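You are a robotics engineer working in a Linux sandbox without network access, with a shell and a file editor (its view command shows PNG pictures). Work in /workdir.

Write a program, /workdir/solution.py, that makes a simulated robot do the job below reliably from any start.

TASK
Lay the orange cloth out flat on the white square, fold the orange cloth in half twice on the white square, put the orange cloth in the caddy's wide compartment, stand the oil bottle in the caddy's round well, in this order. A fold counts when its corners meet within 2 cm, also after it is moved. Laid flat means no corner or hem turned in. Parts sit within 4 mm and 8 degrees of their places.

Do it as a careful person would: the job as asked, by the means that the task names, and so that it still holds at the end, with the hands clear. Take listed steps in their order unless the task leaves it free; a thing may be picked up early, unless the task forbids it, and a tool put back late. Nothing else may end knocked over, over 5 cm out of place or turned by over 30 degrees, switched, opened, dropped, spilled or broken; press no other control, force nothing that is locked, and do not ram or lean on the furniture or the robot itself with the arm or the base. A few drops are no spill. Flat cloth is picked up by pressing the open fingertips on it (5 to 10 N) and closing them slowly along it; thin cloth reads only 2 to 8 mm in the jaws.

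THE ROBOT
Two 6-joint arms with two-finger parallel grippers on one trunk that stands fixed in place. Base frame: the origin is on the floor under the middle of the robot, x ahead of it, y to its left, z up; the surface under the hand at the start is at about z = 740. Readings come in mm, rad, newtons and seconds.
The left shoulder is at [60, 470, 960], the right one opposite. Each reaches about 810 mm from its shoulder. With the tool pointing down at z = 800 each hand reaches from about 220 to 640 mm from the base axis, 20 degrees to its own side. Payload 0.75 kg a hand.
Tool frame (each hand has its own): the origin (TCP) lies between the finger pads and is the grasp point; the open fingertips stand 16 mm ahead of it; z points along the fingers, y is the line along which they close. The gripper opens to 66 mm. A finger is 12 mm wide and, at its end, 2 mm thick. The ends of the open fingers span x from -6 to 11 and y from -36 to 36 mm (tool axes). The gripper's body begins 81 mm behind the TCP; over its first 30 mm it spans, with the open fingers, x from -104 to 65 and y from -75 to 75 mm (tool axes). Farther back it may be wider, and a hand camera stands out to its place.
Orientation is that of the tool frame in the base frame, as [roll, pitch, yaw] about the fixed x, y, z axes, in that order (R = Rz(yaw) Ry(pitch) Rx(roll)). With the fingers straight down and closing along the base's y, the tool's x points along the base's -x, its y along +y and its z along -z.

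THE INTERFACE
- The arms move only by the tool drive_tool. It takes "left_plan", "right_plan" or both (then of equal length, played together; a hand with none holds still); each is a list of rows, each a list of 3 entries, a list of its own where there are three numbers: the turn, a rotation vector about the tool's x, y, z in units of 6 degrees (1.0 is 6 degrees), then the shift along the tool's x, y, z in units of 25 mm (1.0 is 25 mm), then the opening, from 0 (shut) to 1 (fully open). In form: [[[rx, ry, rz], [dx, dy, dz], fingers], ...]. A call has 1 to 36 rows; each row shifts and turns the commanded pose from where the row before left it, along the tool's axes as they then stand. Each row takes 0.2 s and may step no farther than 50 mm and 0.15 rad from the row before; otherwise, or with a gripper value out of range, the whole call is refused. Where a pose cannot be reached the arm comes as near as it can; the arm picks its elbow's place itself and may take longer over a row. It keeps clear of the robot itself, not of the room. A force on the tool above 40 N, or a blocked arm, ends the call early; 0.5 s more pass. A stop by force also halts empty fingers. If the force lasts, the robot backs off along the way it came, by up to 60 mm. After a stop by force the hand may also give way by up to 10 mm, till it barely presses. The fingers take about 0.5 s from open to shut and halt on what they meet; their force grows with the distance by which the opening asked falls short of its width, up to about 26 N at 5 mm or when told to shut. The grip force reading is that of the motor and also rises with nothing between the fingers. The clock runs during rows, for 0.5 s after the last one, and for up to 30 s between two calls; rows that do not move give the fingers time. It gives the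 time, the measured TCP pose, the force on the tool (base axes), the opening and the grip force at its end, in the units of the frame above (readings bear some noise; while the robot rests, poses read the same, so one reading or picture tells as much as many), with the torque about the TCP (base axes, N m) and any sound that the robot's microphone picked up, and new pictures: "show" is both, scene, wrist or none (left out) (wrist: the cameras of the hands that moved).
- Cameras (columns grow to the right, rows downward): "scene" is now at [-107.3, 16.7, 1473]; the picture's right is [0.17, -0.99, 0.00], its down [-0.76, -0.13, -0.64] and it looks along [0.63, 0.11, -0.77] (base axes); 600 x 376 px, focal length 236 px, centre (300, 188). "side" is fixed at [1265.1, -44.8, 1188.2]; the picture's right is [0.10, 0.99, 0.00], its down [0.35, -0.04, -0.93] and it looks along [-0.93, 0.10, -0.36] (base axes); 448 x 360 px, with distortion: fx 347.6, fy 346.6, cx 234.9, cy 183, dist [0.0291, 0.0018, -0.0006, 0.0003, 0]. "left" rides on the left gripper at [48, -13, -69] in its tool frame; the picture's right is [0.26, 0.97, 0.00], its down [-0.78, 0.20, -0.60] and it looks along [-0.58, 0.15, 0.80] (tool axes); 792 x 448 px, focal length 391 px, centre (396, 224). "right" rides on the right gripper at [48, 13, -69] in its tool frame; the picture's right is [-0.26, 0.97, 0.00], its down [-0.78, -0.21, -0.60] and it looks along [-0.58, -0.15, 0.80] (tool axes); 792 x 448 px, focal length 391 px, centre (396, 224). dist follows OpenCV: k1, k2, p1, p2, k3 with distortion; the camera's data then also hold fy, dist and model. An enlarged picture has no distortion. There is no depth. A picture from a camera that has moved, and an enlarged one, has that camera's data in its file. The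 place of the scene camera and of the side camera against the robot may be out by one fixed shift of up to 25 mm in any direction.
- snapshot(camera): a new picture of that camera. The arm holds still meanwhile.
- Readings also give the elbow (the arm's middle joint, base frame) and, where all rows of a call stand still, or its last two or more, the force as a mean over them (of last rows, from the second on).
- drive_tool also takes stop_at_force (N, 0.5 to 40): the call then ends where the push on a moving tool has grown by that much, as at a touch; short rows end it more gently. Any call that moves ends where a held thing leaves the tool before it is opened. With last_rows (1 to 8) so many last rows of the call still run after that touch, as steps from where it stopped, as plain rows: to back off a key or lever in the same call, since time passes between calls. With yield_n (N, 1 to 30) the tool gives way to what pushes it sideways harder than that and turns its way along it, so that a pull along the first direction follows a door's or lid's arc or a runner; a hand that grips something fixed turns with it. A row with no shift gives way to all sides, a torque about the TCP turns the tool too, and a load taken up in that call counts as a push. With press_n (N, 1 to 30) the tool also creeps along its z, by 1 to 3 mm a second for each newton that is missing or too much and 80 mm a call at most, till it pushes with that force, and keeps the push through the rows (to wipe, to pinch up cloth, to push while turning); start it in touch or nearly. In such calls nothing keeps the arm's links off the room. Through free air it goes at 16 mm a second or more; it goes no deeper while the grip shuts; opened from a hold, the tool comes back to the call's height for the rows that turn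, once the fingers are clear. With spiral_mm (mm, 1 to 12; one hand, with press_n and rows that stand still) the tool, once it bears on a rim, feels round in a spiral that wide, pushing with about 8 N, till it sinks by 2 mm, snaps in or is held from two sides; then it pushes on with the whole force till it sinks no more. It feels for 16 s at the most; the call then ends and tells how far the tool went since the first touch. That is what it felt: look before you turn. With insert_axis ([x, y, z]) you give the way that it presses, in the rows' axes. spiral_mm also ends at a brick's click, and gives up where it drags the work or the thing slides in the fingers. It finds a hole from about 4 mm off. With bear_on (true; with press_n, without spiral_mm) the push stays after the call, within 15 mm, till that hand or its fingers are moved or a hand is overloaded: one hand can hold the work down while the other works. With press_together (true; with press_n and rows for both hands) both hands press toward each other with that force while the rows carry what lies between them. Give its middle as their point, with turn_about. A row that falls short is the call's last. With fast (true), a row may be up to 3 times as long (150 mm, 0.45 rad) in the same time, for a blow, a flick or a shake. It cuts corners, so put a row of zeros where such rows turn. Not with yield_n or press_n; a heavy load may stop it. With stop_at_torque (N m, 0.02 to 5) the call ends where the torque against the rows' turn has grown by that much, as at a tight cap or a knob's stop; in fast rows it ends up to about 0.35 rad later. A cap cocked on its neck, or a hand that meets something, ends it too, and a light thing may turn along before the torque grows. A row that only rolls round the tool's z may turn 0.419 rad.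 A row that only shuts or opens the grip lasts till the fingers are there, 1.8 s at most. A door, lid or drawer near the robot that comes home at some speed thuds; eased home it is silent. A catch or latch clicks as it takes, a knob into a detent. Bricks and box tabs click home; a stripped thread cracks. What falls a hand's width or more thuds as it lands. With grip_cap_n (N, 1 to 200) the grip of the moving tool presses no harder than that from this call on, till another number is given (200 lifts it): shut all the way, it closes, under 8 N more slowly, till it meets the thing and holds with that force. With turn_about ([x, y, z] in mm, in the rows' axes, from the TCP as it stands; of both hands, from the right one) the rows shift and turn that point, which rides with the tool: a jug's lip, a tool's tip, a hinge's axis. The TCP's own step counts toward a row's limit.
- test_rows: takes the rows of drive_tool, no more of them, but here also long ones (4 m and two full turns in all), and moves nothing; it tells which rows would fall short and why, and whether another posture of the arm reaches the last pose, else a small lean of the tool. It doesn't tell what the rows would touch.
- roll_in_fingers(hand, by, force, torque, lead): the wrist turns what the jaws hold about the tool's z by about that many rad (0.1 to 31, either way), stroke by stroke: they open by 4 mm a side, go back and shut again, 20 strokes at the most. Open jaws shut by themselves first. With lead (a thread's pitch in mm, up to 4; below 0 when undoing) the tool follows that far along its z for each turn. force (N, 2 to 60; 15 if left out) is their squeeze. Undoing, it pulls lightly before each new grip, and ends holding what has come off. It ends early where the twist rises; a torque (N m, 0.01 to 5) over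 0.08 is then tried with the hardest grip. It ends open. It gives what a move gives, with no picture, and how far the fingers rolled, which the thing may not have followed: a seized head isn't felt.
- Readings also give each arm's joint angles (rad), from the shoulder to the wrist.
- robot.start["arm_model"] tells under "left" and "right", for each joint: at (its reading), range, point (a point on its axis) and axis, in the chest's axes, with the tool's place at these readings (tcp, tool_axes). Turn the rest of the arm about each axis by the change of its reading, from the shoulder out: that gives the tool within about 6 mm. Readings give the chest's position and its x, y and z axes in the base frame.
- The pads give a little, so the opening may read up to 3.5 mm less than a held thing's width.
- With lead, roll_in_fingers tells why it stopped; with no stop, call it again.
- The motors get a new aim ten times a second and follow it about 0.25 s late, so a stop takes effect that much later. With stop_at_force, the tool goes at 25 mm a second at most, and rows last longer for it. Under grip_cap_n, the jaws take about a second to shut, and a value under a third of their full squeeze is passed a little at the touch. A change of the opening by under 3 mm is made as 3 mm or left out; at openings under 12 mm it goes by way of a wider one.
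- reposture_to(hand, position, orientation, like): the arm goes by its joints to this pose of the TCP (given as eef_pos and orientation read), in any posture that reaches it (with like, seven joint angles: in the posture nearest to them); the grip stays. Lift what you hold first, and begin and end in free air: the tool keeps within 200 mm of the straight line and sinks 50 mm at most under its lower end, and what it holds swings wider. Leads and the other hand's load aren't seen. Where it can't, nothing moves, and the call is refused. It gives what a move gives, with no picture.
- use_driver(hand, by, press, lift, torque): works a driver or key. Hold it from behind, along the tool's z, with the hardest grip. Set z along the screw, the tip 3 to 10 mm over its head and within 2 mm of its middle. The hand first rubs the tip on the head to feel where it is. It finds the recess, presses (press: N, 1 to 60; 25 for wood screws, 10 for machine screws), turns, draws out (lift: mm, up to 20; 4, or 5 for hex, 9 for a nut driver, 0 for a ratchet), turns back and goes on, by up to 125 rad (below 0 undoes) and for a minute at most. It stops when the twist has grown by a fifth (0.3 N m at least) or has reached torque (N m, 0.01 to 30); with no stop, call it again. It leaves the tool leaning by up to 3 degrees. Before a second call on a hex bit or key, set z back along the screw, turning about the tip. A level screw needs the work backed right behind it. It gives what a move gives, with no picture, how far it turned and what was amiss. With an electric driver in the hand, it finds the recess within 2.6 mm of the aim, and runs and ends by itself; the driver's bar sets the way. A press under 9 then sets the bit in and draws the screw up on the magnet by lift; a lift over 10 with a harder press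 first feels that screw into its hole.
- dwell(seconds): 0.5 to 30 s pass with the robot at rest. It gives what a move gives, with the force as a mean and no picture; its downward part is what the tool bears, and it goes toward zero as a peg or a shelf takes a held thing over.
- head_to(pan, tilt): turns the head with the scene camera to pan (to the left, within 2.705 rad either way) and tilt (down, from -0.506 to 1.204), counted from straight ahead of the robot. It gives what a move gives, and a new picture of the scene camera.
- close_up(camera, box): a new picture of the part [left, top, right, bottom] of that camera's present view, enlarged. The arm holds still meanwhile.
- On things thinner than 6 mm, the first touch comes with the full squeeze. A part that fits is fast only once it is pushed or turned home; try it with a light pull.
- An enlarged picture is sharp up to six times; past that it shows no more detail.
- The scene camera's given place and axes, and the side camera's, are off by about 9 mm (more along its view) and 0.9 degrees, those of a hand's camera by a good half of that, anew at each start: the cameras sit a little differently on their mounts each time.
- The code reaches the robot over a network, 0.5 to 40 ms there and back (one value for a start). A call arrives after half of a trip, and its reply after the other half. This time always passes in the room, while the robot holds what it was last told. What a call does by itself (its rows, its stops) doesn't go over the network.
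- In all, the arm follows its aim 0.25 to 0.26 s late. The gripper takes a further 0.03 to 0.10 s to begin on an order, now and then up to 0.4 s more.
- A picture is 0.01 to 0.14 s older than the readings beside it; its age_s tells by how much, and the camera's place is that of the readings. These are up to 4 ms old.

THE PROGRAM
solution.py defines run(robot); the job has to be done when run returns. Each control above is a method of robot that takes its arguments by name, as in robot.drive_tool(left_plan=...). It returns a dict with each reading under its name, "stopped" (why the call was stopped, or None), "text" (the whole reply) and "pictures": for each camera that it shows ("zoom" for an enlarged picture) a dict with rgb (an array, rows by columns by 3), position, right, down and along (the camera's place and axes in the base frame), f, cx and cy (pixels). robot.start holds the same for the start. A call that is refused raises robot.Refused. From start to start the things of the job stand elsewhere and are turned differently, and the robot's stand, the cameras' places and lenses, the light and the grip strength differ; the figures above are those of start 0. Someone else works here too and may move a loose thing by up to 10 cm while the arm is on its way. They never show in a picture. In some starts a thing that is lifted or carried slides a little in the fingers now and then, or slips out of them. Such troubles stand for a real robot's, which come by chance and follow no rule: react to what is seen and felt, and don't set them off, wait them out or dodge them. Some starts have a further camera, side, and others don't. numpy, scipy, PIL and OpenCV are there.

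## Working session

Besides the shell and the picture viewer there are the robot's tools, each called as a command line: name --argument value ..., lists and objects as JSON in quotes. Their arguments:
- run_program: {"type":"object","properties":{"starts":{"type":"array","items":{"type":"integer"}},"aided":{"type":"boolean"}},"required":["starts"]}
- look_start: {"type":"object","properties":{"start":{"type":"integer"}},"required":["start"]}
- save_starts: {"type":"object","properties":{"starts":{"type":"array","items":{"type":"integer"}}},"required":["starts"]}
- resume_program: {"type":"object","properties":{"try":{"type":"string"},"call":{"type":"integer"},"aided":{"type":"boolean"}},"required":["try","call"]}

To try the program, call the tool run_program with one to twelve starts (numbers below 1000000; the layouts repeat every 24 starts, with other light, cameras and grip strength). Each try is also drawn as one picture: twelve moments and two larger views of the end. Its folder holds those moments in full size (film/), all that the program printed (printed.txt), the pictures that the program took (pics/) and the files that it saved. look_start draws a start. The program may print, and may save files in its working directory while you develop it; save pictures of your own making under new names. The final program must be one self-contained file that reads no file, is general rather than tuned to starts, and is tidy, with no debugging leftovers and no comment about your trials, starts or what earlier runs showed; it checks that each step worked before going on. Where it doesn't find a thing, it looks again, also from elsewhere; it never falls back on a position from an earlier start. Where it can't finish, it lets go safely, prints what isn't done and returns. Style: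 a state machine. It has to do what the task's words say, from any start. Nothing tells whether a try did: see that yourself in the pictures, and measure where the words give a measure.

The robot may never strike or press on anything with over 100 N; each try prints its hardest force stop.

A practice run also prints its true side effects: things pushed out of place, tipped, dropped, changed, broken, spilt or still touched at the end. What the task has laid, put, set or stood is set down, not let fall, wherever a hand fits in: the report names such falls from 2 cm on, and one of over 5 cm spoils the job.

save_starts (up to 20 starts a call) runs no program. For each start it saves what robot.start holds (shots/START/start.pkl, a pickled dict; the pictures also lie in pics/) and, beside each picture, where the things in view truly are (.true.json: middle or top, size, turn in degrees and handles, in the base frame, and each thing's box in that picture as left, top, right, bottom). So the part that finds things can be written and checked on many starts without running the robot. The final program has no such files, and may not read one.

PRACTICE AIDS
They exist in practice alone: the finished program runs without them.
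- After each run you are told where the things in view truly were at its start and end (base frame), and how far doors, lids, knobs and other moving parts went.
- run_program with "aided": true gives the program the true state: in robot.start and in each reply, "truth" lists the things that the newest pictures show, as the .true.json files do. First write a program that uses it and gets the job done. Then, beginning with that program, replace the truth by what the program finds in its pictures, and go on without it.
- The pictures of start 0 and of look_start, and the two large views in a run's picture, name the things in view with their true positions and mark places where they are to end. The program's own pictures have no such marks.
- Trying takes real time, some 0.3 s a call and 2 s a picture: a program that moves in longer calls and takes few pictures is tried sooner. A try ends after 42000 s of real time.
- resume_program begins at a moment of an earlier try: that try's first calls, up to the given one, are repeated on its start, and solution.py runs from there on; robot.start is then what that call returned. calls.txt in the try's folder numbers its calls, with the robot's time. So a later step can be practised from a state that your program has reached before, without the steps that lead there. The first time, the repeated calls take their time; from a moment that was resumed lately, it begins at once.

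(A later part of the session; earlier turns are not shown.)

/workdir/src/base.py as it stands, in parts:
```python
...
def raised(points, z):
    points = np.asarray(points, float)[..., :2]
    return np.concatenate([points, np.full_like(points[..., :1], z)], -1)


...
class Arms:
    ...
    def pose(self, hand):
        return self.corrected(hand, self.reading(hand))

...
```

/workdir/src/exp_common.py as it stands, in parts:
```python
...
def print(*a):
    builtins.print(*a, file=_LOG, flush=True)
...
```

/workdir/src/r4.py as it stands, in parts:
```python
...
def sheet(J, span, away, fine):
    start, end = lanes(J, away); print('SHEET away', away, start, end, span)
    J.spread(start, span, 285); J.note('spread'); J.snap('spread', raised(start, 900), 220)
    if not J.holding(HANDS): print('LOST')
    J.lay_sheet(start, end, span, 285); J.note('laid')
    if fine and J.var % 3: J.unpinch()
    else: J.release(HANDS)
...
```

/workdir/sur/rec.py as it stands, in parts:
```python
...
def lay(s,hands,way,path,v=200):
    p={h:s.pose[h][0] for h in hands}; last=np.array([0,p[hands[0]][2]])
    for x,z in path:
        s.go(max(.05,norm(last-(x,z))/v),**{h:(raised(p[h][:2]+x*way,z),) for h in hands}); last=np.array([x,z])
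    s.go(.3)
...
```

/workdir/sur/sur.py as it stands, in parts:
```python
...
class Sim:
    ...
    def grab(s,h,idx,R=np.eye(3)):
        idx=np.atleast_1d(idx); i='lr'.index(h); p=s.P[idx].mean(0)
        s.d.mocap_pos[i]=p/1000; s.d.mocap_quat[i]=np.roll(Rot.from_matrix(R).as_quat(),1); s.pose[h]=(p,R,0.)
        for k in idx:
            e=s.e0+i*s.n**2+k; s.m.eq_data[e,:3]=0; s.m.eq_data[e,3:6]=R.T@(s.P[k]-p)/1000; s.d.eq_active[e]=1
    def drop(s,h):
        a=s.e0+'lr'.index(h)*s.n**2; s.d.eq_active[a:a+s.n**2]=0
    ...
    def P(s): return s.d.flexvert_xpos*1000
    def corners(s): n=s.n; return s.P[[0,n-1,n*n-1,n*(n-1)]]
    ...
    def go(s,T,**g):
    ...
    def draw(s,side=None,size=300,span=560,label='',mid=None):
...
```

View /workdir/pics/m.png

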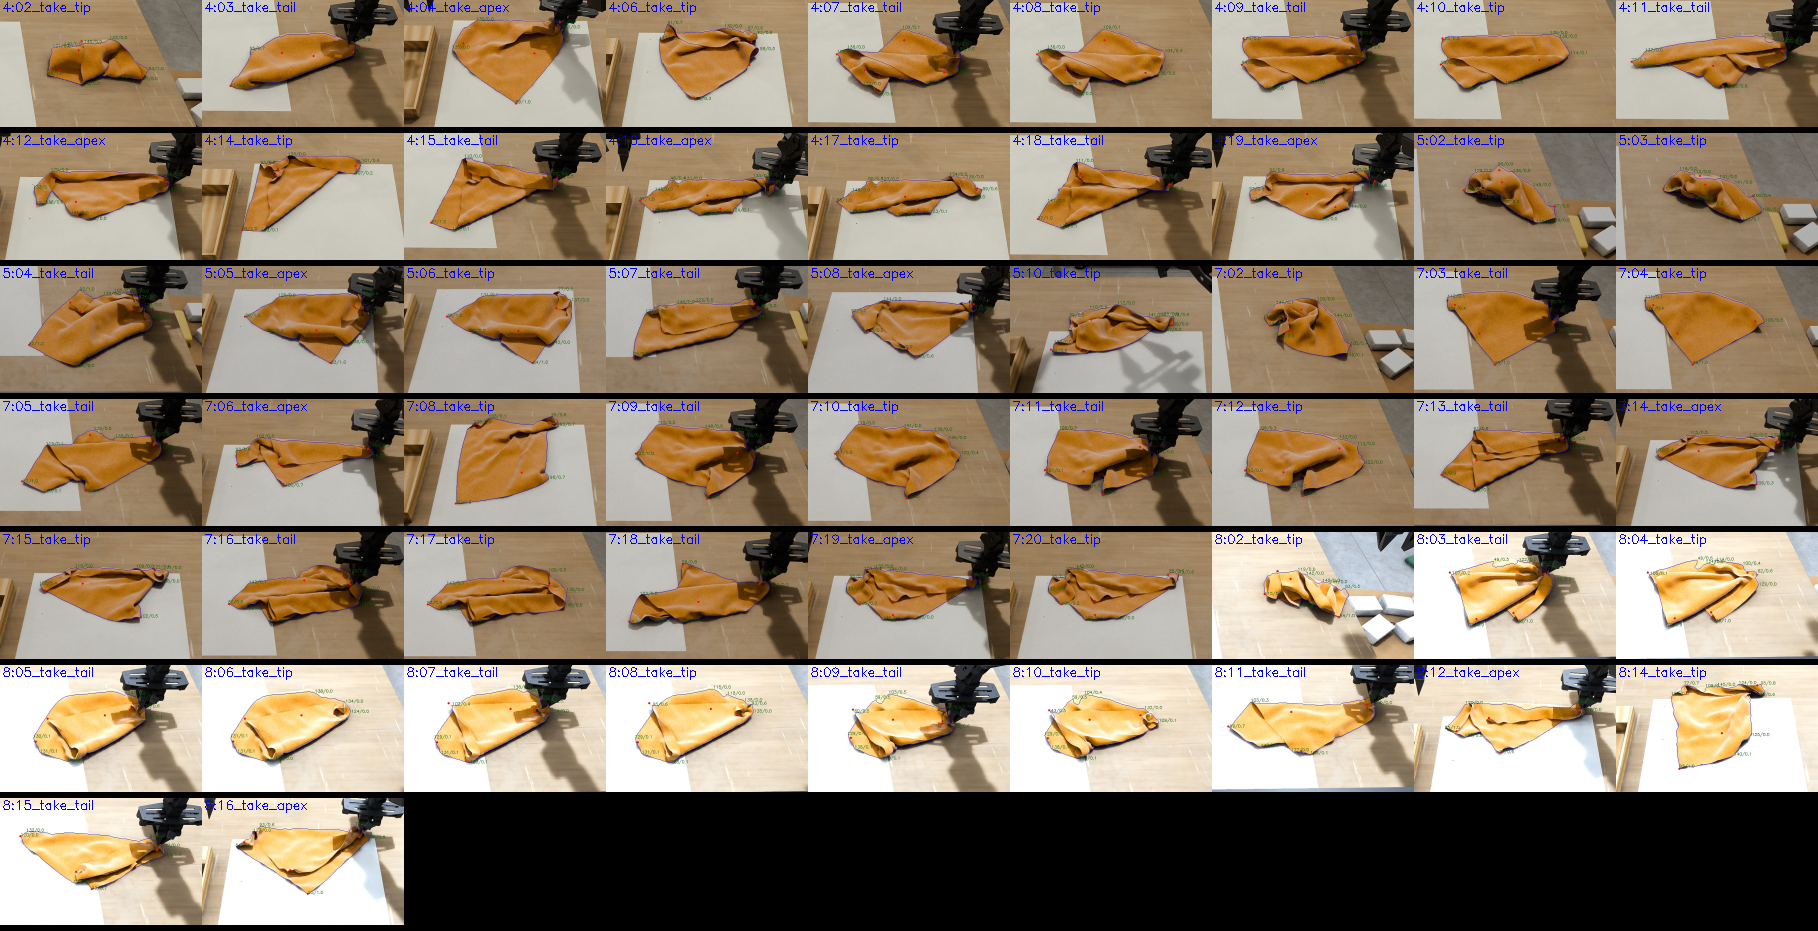

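```bash
cd /workdir; ls runs/008_start10/film | head -20; python3 - <<'E'
import cv2,numpy as np
a=cv2.imread('start0/pics/000_side.png'); b=cv2.imread('start0/pics/000_scene.png')
a=cv2.resize(a,None,fx=2.5,fy=2.5,interpolation=cv2.INTER_CUBIC); b=cv2.resize(b,None,fx=1.5,fy=1.5,interpolation=cv2.INTER_CUBIC)
W=np.zeros((900,1120+900,3),np.uint8); W[:,:1120]=a; W[:b.shape[0],1120:]=b; cv2.imwrite('pics/m.png',W)
E
```

```text
00_0s.png
01_20s.png
02_43s.png
03_69s.png
04_89s.png
05_103s.png
06_113s.png
07_144s.png
08_169s.png
09_187s.png
10_223s.png
11_248s.png
```

View /workdir/pics/m.png

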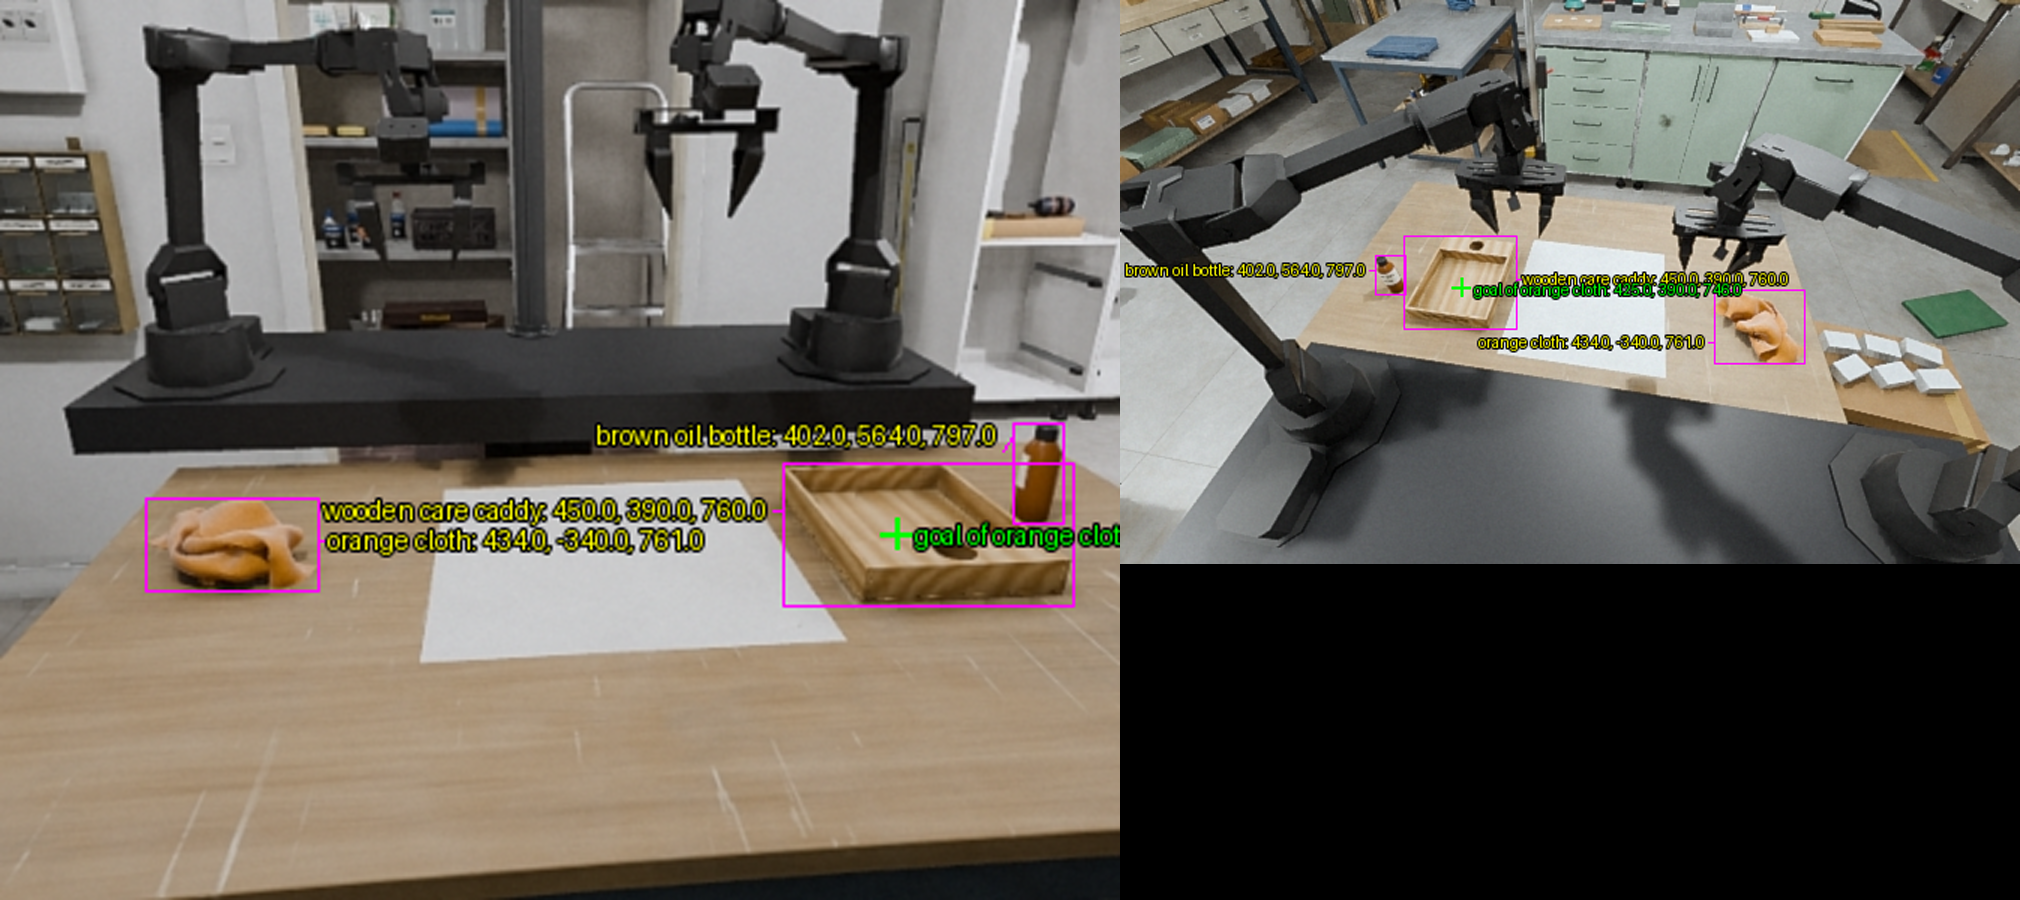

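View /workdir/runs/008_start10/film.png

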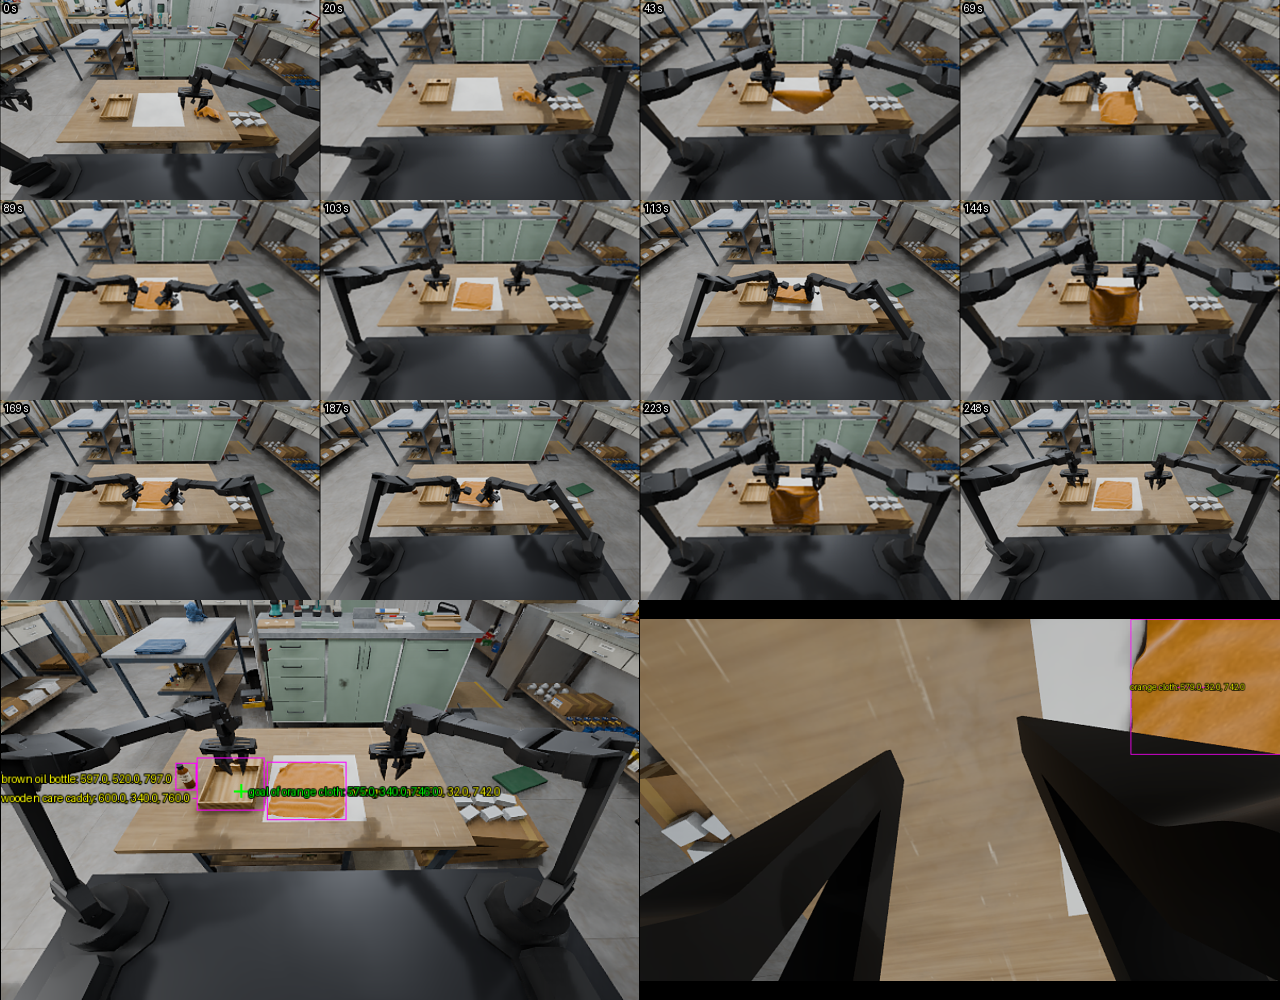

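```bash
cd /workdir; cat sur/sur.py; sed -n 1,40p sur/rec.py; which gcc g++ cc clang; python3 -c "import numba" 
```

```text
# my own small stand-in cloth model, only for comparing motions
import mujoco, numpy as np, cv2, time
from scipy.spatial.transform import Rotation as Rot
def att(yaw=0,tilt=0): return Rot.from_euler('z',yaw).as_matrix()@Rot.from_euler('y',-tilt).as_matrix()@np.diag([-1.,1,-1])
class Sim:
    def __init__(s,tc=0.004,it=60,n=13,young=3e4,mu=0.6,mut=0.6,dt=0.002,mass=0.03,visc=0.0,r=0.001):
        s.n=n
        hands=''.join(f'<body name="{h}m" mocap="true" pos="0 0 .5"/>' for h in 'lr')
        eq=''.join(f'<connect body1="c_{i}" body2="{h}m" anchor="0 0 0" active="false" solref="0.006 1"/>' for h in 'lr' for i in range(n*n))
        xml=f'''<mujoco><option timestep="{dt}" solver="CG" tolerance="1e-8" iterations="{it}" integrator="implicitfast" jacobian="sparse"/><size memory="100M"/>
        <worldbody><geom type="plane" size="2 2 .1" friction="{mut}" priority="1" solref="0.004 1"/>
        <flexcomp name="c" type="grid" count="{n} {n} 1" spacing="{.3/(n-1)} {.3/(n-1)} .01" pos="0 0 {r+.0002}" dim="2" radius="{r}" mass="{mass}">
        <edge equality="true" damping="0" solref="{tc} 1"/><contact condim="3" friction="{mu}" solref="0.004 1" selfcollide="auto" internal="false"/>
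        <elasticity young="{young}" poisson="0" thickness="0.001" elastic2d="bend"/></flexcomp>{hands}</worldbody>
        <equality>{eq}</equality></mujoco>'''
        s.m=mujoco.MjModel.from_xml_string(xml); s.d=mujoco.MjData(s.m); s.m.dof_damping[:3*n*n]=mass/n/n*visc
        mujoco.mj_forward(s.m,s.d); s.tri=s.m.flex_elem.reshape(-1,3)
        s.e0=int(np.flatnonzero(s.m.eq_type==0)[0])
        s.pose={h:(s.d.mocap_pos[i]*1000,np.eye(3),0.) for i,h in enumerate('lr')}
        s.uv=s.P[:,:2].copy()
    def grab(s,h,idx,R=np.eye(3)):
        idx=np.atleast_1d(idx); i='lr'.index(h); p=s.P[idx].mean(0)
        s.d.mocap_pos[i]=p/1000; s.d.mocap_quat[i]=np.roll(Rot.from_matrix(R).as_quat(),1); s.pose[h]=(p,R,0.)
        for k in idx:
            e=s.e0+i*s.n**2+k; s.m.eq_data[e,:3]=0; s.m.eq_data[e,3:6]=R.T@(s.P[k]-p)/1000; s.d.eq_active[e]=1
    def drop(s,h):
        a=s.e0+'lr'.index(h)*s.n**2; s.d.eq_active[a:a+s.n**2]=0
    @property
    def P(s): return s.d.flexvert_xpos*1000
    def corners(s): n=s.n; return s.P[[0,n-1,n*n-1,n*(n-1)]]
    def put(s,h,p,R,w):
        i='lr'.index(h); q=np.roll(Rot.from_matrix(R).as_quat(),1); a=s.m.body(h).jntadr[0]; a=s.m.jnt_qposadr[a]
        s.d.qpos[a:a+7]=np.r_[np.array(p)/1000,q]; s.d.qpos[a+7:a+9]=w/2000; s.d.mocap_pos[i]=np.array(p)/1000; s.d.mocap_quat[i]=q; s.d.ctrl[i]=w/2000; s.pose[h]=(np.array(p,float),R,w)
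    def go(s,T,**g):
        N=max(1,int(T/s.m.opt.timestep/5)); a=dict(s.pose); b={}
        for h,v in g.items(): b[h]=tuple(o if x is None else x for o,x in zip(a[h],(*v,None,None)))
        for k in range(1,N+1):
            u=k/N
            for h in b:
                i='lr'.index(h); s.d.mocap_pos[i]=(a[h][0]+u*(np.array(b[h][0])-a[h][0]))/1000
                s.d.mocap_quat[i]=np.roll((Rot.from_matrix(a[h][1])*Rot.from_rotvec(u*Rot.from_matrix(a[h][1].T@b[h][1]).as_rotvec())).as_quat(),1)
            mujoco.mj_step(s.m,s.d,5)
        for h in b: s.pose[h]=(np.array(b[h][0],float),b[h][1],b[h][2])
    def width(s,h): return s.d.joint(h+'j0').qpos[0]*2000
    def draw(s,side=None,size=300,span=560,label='',mid=None):
        P=s.P.copy(); mid=(P.max(0)+P.min(0))/2 if mid is None else np.array(mid)
        B={None:np.array([[0,-1,0],[-1,0,0],[0,0,1]]),'x':np.array([[0,-1,0],[0,0,-1],[-1,0,0]]),'y':np.array([[1,0,0],[0,0,-1],[0,-1,0]])}[side]
        Q=(P-mid)@B.T; U=Q[:,:2]*size/span+size/2; im=np.full((size,size,3),235,np.uint8)
        nrm=np.cross(Q[s.tri[:,1]]-Q[s.tri[:,0]],Q[s.tri[:,2]]-Q[s.tri[:,0]]); nrm/=np.linalg.norm(nrm,axis=1)[:,None]
        for k in np.argsort(Q[s.tri,2].mean(1)):
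            c=np.array((30,140,240) if nrm[k,2]<0 else (200,120,40))*(.45+.55*abs(nrm[k,2]))
            cv2.fillConvexPoly(im,(U[s.tri[k]]*8).astype(np.int32),c.tolist(),cv2.LINE_AA,3)
        n=s.n
        for i in (0,n-1,n*n-1,n*(n-1)): cv2.circle(im,tuple(U[i].astype(int)),3,(0,0,255),-1)
        cv2.putText(im,label,(3,12),0,.4,(0,0,0),1); return im
def sheet(ims,c,f='/workdir/pics/m.png'):
    h,w=ims[0].shape[:2]; W=np.zeros((h*((len(ims)+c-1)//c),w*c,3),np.uint8)
    for k,i in enumerate(ims): W[k//c*h:k//c*h+h,k%c*w:k%c*w+w]=i
    cv2.imwrite(f,W)
import sys; sys.path.insert(0,'/workdir')
from sur import *
exec(open('/workdir/src/base.py').read()); exec(open('/workdir/src/cloth.py').read())
def outline(s):
    P=s.P[:,:2]; o=P.min(0)-20; im=np.zeros(((P.max(0)-o+20).astype(int))[::-1],np.uint8)
    for t in s.tri: cv2.fillConvexPoly(im,((P[t]-o)*8).astype(np.int32),1,8,3)
    c=max(cv2.findContours(im,cv2.RETR_EXTERNAL,cv2.CHAIN_APPROX_NONE)[0],key=len)[:,0].astype(float)
    return Outline(ndimage.gaussian_filter1d(c,1.5,axis=0,mode='wrap')+o)
def pinch(s,h,p,rad=19):
    d=np.linalg.norm(s.P[:,:2]-p[:2],axis=1); idx=np.flatnonzero(d<max(rad,d.min()+1)); s.grab(h,idx)
    i='lr'.index(h); E=s.e0+i*s.n**2+idx; a=s.m.eq_data[E,3:6].copy()
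    for k in range(5): s.m.eq_data[E,3:6]=a*(1-.1*(k+1)); s.go(.05)
    s.go(.1,**{h:(raised(s.pose[h][0],8),)})
    return s.uv[idx]
def heap(s,rng):
    n=s.n; s.grab('r',[[0,n-1,n*n-1,n*(n-1)][rng.integers(4)]]); p=s.pose['r'][0]; s.go(1,r=(np.array([0,0,450.]),att(0)@att(rng.uniform(-3,3)))); s.go(.3)
    s.go(.8,r=(raised(heading(rng.uniform(0,7))*rng.uniform(80,200),30),)); s.drop('r'); s.go(.5)
def rz(a): return spin(UP*a)
def hang(s,h,shake=0):
    p=s.pose[h][0]; s.go(2,**{h:(raised(p,470),)})
    for k in range(shake):
        for dz in (-60,0): s.go(.2,**{h:(raised(p,470+dz),)})
    s.go(.7); return 470-s.P[:,2].min()
PATHS={'45':lambda L:[(0,L+15),(120,L-75),(L*.95,30),(L+10,8)],
       'arc':lambda L:[(0,L+15),(40,L-5),(150,L-35),(250,L-100),(L+110,25),(L+150,8)],
       'arc2':lambda L:[(0,L+15),(30,L-8),(110,L-35),(190,L-95),(L+60,25),(L+90,8)],
       'sl':lambda L:[(0,L+15),(250,L-110),(L+110,25),(L+150,8)]}
def lay(s,hands,way,path,v=200):
    p={h:s.pose[h][0] for h in hands}; last=np.array([0,p[hands[0]][2]])
    for x,z in path:
        s.go(max(.05,norm(last-(x,z))/v),**{h:(raised(p[h][:2]+x*way,z),) for h in hands}); last=np.array([x,z])
    s.go(.3)
def exposed(s,o):
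    "true corners that show as tips"
    return [k for k,c in enumerate(s.corners()) if any(norm(t.place-c[:2])<9 and t.cornerness>.55 for t in o.tips)]which: no gcc in (/usr/local/sbin:/usr/local/bin:/usr/sbin:/usr/bin:/sbin:/bin)
which: no g++ in (/usr/local/sbin:/usr/local/bin:/usr/sbin:/usr/bin:/sbin:/bin)
which: no cc in (/usr/local/sbin:/usr/local/bin:/usr/sbin:/usr/bin:/sbin:/bin)
which: no clang in (/usr/local/sbin:/usr/local/bin:/usr/sbin:/usr/bin:/sbin:/bin)
Traceback (most recent call last):
  File "<string>", line 1, in <module>
    import numba
ModuleNotFoundError: No module named 'numba'
```

```bash
cd /workdir/sur; cat > f1.py <<'E'
from rec import *
young=float(sys.argv[1]); ims=[]
s=Sim(tc=.01,n=17,young=young,visc=1.5,mu=.8,mut=.8); s.go(.2)
def grabnear(h,p,rx,ry):
    d=np.abs(s.P[:,:2]-p); idx=np.flatnonzero((d[:,0]<rx)&(d[:,1]<ry)); s.grab(h,idx); return idx
def show(t): ims.extend([s.draw(label=t,span=380),s.draw('x',span=380),s.draw('y',span=380)]); print(t,s.corners().round().tolist(),flush=True)
grabnear('l',(0,140),5,15); grabnear('r',(0,-140),5,15)
s.go(1.2,l=((0,140,175),),r=((0,-140,175),)); s.go(.5); show('hang1')
lay(s,'lr',np.array([1,0]),[(40,135),(165,15),(195,5)],150); s.drop('l'); s.drop('r'); s.go(.6); show('fold1')
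import copy; q=s.d.qpos.copy()
for off in (0,25,-25):
    s.d.qpos[:]=q; s.d.qvel[:]=0; mujoco.mj_forward(s.m,s.d)
    c=s.P.mean(0); grabnear('l',(c[0]+off,c[1]),15,6); p=s.pose['l'][0]
    s.go(1.2,l=(raised(p,185),)); s.go(.5); show('hang2 %d'%off)
    lay(s,'l',np.array([0,1]),[(40,135),(165,15),(185,8)],150); s.drop('l'); s.go(.6); show('fold2')
sheet(ims,6,'/workdir/pics/m%s.png'%sys.argv[2])
E
(python3 f1.py 3e3 1 > f1a.txt &) ; time python3 f1.py 1.5e4 2; sleep 5; cat f1a.txt; cd ..; python3 -c "
import cv2,numpy as np
cv2.imwrite('pics/m.png',np.vstack([cv2.imread('pics/m1.png'),cv2.imread('pics/m2.png')])[::1])"
```

```text
hang1 [[2.0, -148.0, 19.0], [-3.0, 157.0, 20.0], [4.0, 148.0, 19.0], [6.0, -155.0, 21.0]]
fold1 [[42.0, -151.0, 5.0], [41.0, 150.0, 3.0], [40.0, 148.0, 1.0], [43.0, -155.0, 1.0]]
hang2 0 [[74.0, -12.0, 25.0], [61.0, 13.0, 25.0], [88.0, 13.0, 20.0], [98.0, -11.0, 10.0]]
fold2 [[13.0, 101.0, 1.0], [57.0, 45.0, 1.0], [62.0, 58.0, 5.0], [51.0, 58.0, 8.0]]
hang2 25 [[130.0, -2.0, 6.0], [125.0, 19.0, 4.0], [145.0, -11.0, 4.0], [130.0, -7.0, 1.0]]
fold2 [[121.0, 43.0, 17.0], [148.0, 61.0, 1.0], [179.0, 32.0, 1.0], [140.0, 38.0, 1.0]]
hang2 -25 [[57.0, -11.0, 32.0], [62.0, 12.0, 31.0], [59.0, -6.0, 26.0], [57.0, -7.0, 24.0]]
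fold2 [[20.0, 59.0, 1.0], [52.0, 46.0, 1.0], [43.0, 33.0, 3.0], [26.0, 66.0, 1.0]]
hang1 [[3.0, -147.0, 18.0], [1.0, 157.0, 21.0], [7.0, 148.0, 19.0], [4.0, -155.0, 21.0]]
fold1 [[42.0, -151.0, 3.0], [41.0, 149.0, 3.0], [39.0, 148.0, 1.0], [43.0, -156.0, 1.0]]
hang2 0 [[83.0, -8.0, 24.0], [76.0, 35.0, 29.0], [121.0, -13.0, 12.0], [96.0, -14.0, 7.0]]
fold2 [[6.0, 55.0, 1.0], [97.0, 75.0, 1.0], [116.0, 40.0, 2.0], [42.0, 41.0, 1.0]]
hang2 25 [[132.0, -7.0, 7.0], [127.0, 22.0, 4.0], [114.0, 4.0, 6.0], [146.0, -7.0, 1.0]]
fold2 [[105.0, 27.0, 1.0], [130.0, 71.0, 3.0], [152.0, 45.0, 1.0], [115.0, 32.0, 1.0]]
hang2 -25 [[58.0, -12.0, 33.0], [58.0, 12.0, 32.0], [61.0, -9.0, 25.0], [58.0, -8.0, 24.0]]
fold2 [[8.0, 76.0, 1.0], [61.0, 48.0, 1.0], [63.0, 41.0, 2.0], [21.0, 54.0, 1.0]]
real	0m44.773s
user	0m41.869s
sys	0m0.206s
```

View /workdir/pics/m.png

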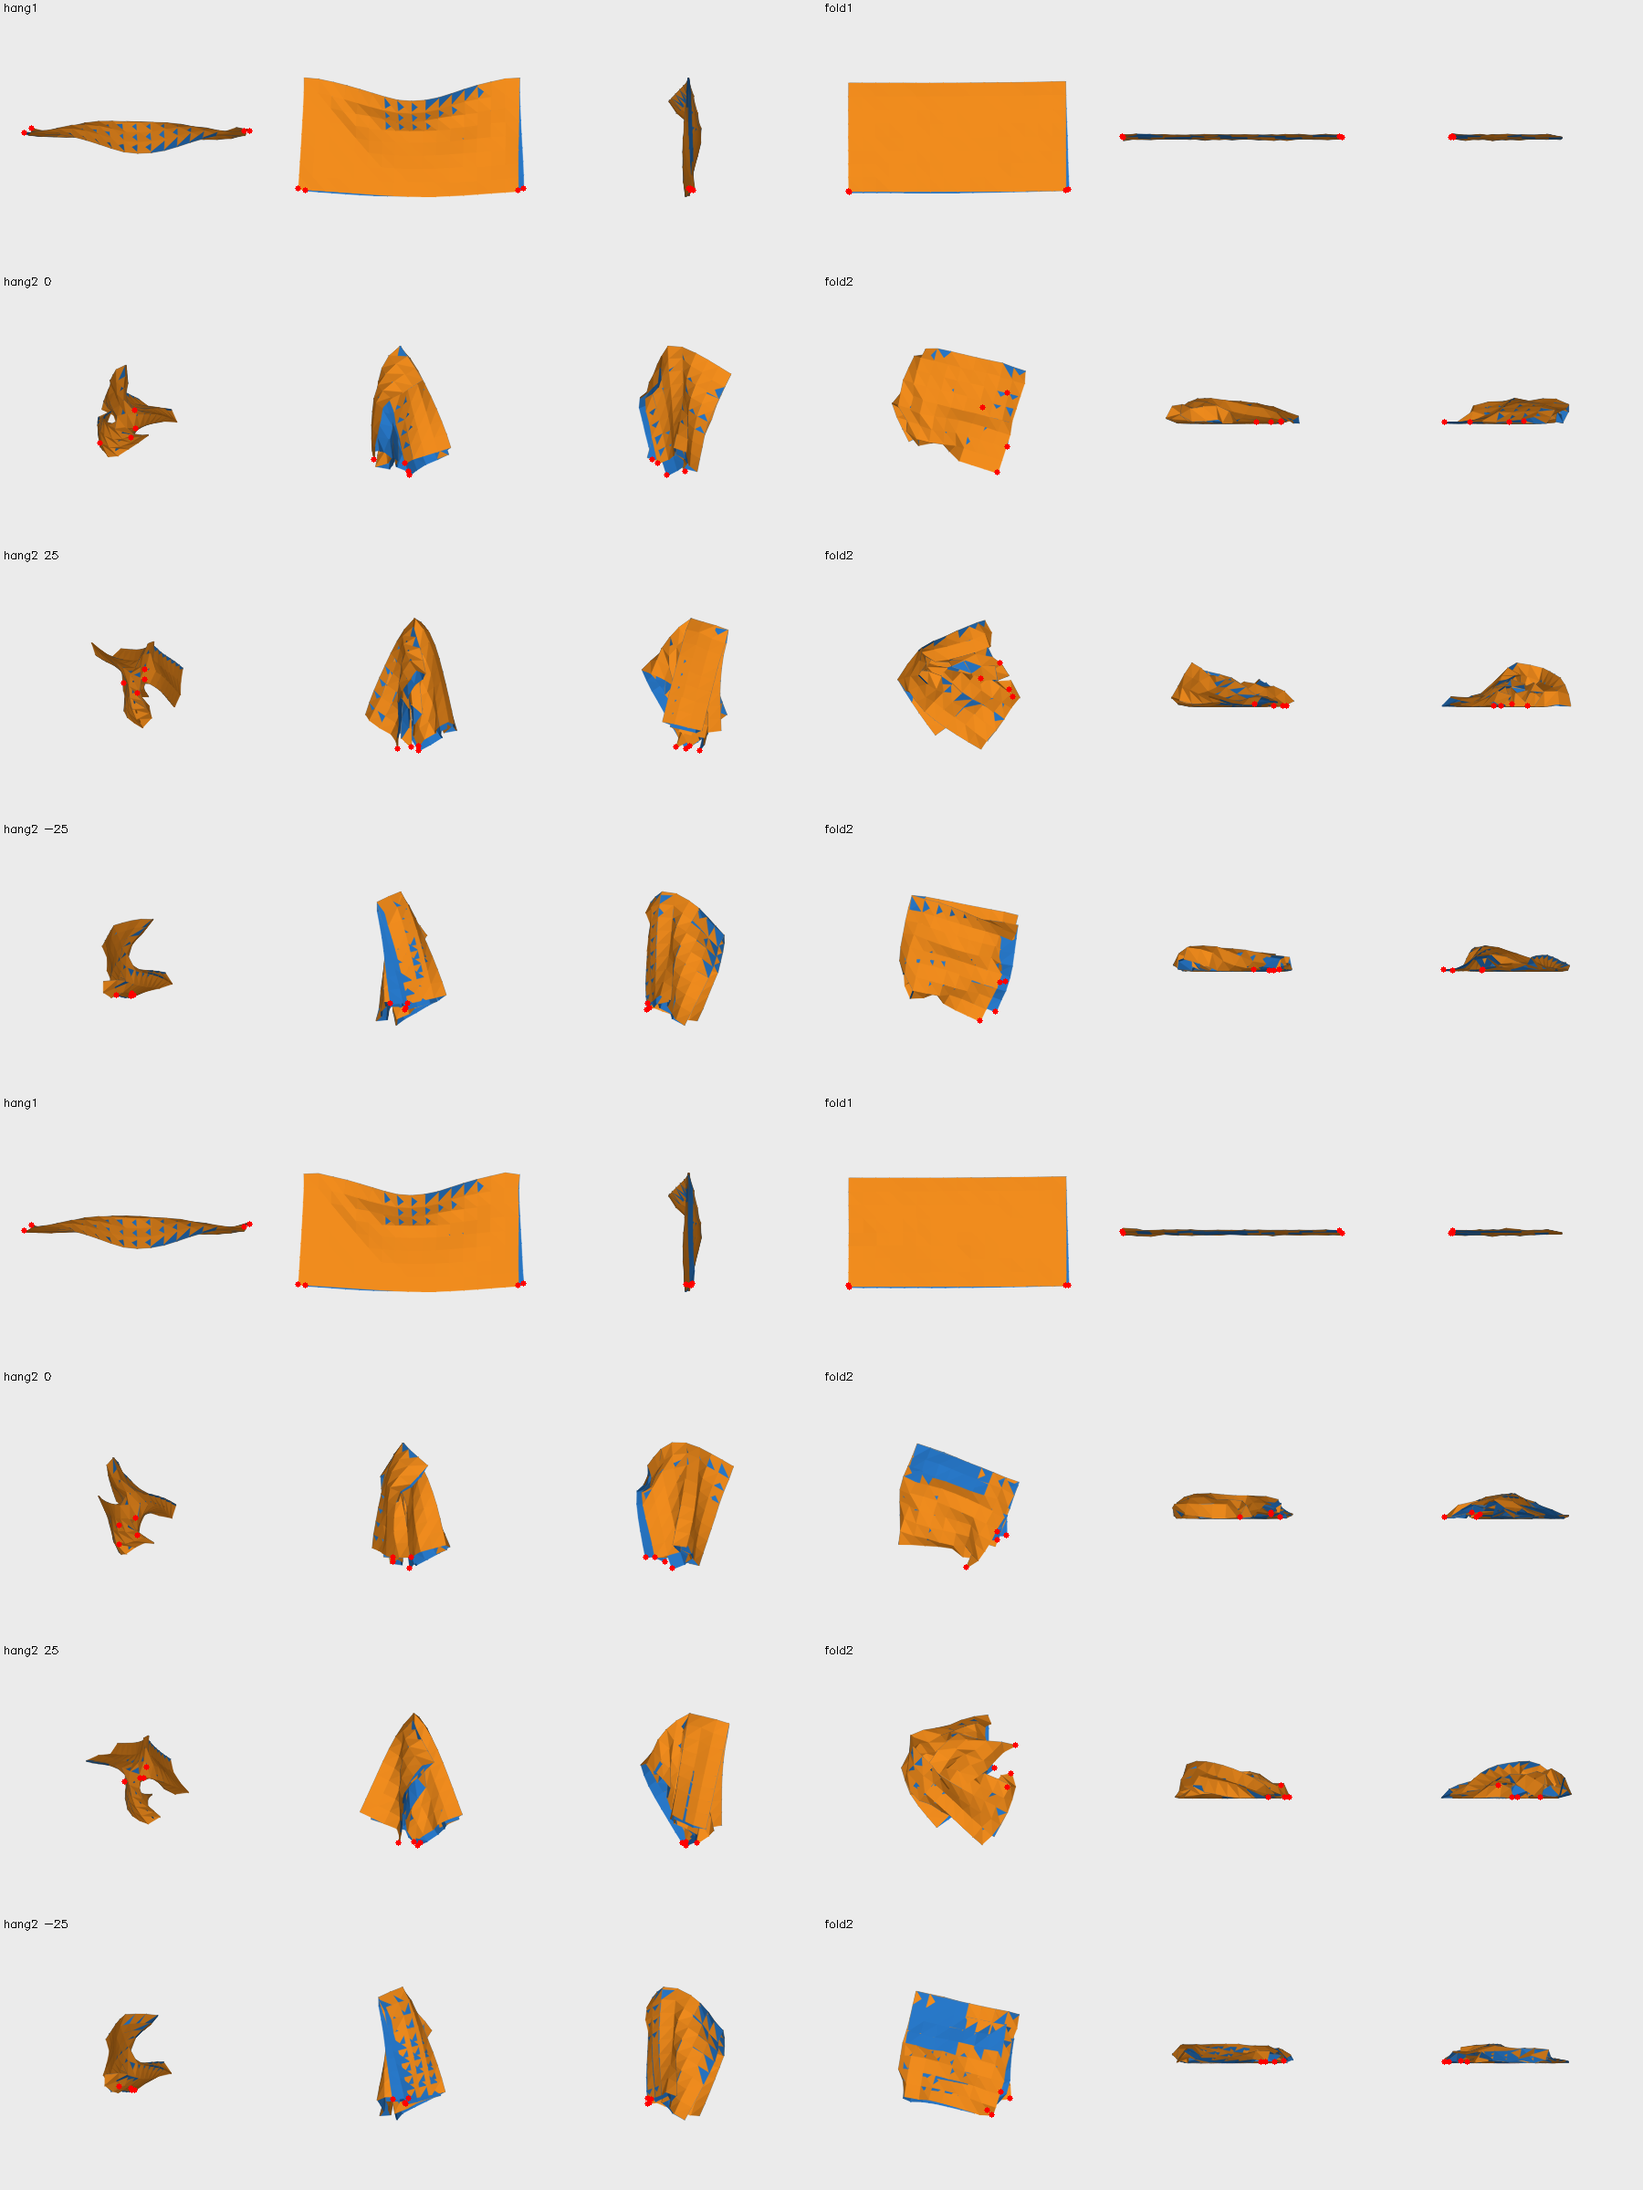

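```bash
cd /workdir
python3 - <<'E'
import pickle,cv2,numpy as np,json
ims=[]
for s in (0,3,8,10,16,22):
    d=pickle.load(open(f'runs/005_start{s}/data.pkl','rb'))
    if s==0: print({k:(type(v),len(v)) for k,v in d.items()}, [ (k,) for k in d['scene']] if isinstance(d['scene'],dict) else [type(x) for x in d['scene']])
print(json.load(open('shots/0/pics/000_scene.true.json')))
E
```

```text
{'S': (<class 'numpy.ndarray'>, 3), 'views': (<class 'list'>, 11), 'touch': (<class 'list'>, 2), 'model': (<class 'dict'>, 2), 'scene': (<class 'list'>, 6), 'shut': (<class 'dict'>, 27)} [<class 'dict'>, <class 'dict'>, <class 'dict'>, <class 'dict'>, <class 'dict'>, <class 'dict'>]
{'time_s': 0.0, 'things': [{'name': 'orange cloth', 'centre': [434.0, -340.0, 761.0], 'corners': [[334.0, -350.0, 742.0], [384.0, -446.0, 742.0], [504.0, -318.0, 761.0], [456.0, -250.0, 741.0]], 'top_z': 795.0, 'own_corners': [[487.0, -353.0, 741.0], [456.0, -250.0, 741.0], [454.0, -362.0, 773.0], [384.0, -446.0, 742.0]], 'lies_open': 0.22, 'box': [396, 193, 456, 242]}, {'name': 'white square', 'top': [450.0, 60.0, 740.0], 'size': [380.0, 380.0], 'yaw': -90.0}, {'name': "caddy's wide compartment", 'top': [425.0, 390.0, 746.0], 'size': [190.0, 196.0], 'yaw': -90.0}, {'name': 'brown oil bottle', 'centre': [402.0, 564.0, 797.0], 'size': [40.0, 40.0, 114.0], 'yaw': -81.0, 'tilt': 0, 'foot_top_z': [740.0, 854.0], 'box': [170, 170, 190, 196]}, {'name': 'wooden care caddy', 'centre': [450.0, 390.0, 760.0], 'size': [204.0, 260.0, 40.0], 'yaw': -90.0, 'tilt': 0, 'foot_top_z': [740.0, 780.0], 'box': [189, 157, 264, 219]}]}
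```

```bash
cd /workdir; python3 - <<'E'
import pickle,cv2,numpy as np,json
ims=[]
for s in (0,3,8,10,16,22):
    d=pickle.load(open(f'runs/005_start{s}/data.pkl','rb'))
    if s==0: print([(c['rgb'].shape,round(c['f'])) for c in d['scene']])
    for k in (3,4,5):
        c=d['scene'][k]; im=np.zeros((376,600,3),np.uint8); h,w=c['rgb'].shape[:2]; im[:h,:w]=c['rgb'][:376,:600,::-1]; ims.append(im)
ims=ims[:12]
cv2.imwrite('pics/m.png',np.vstack([np.hstack(ims[i:i+3]) for i in range(0,len(ims),3)]))
E
```

```text
Traceback (most recent call last):
  File "<stdin>", line 5, in <module>
KeyError: 'rgb'
```

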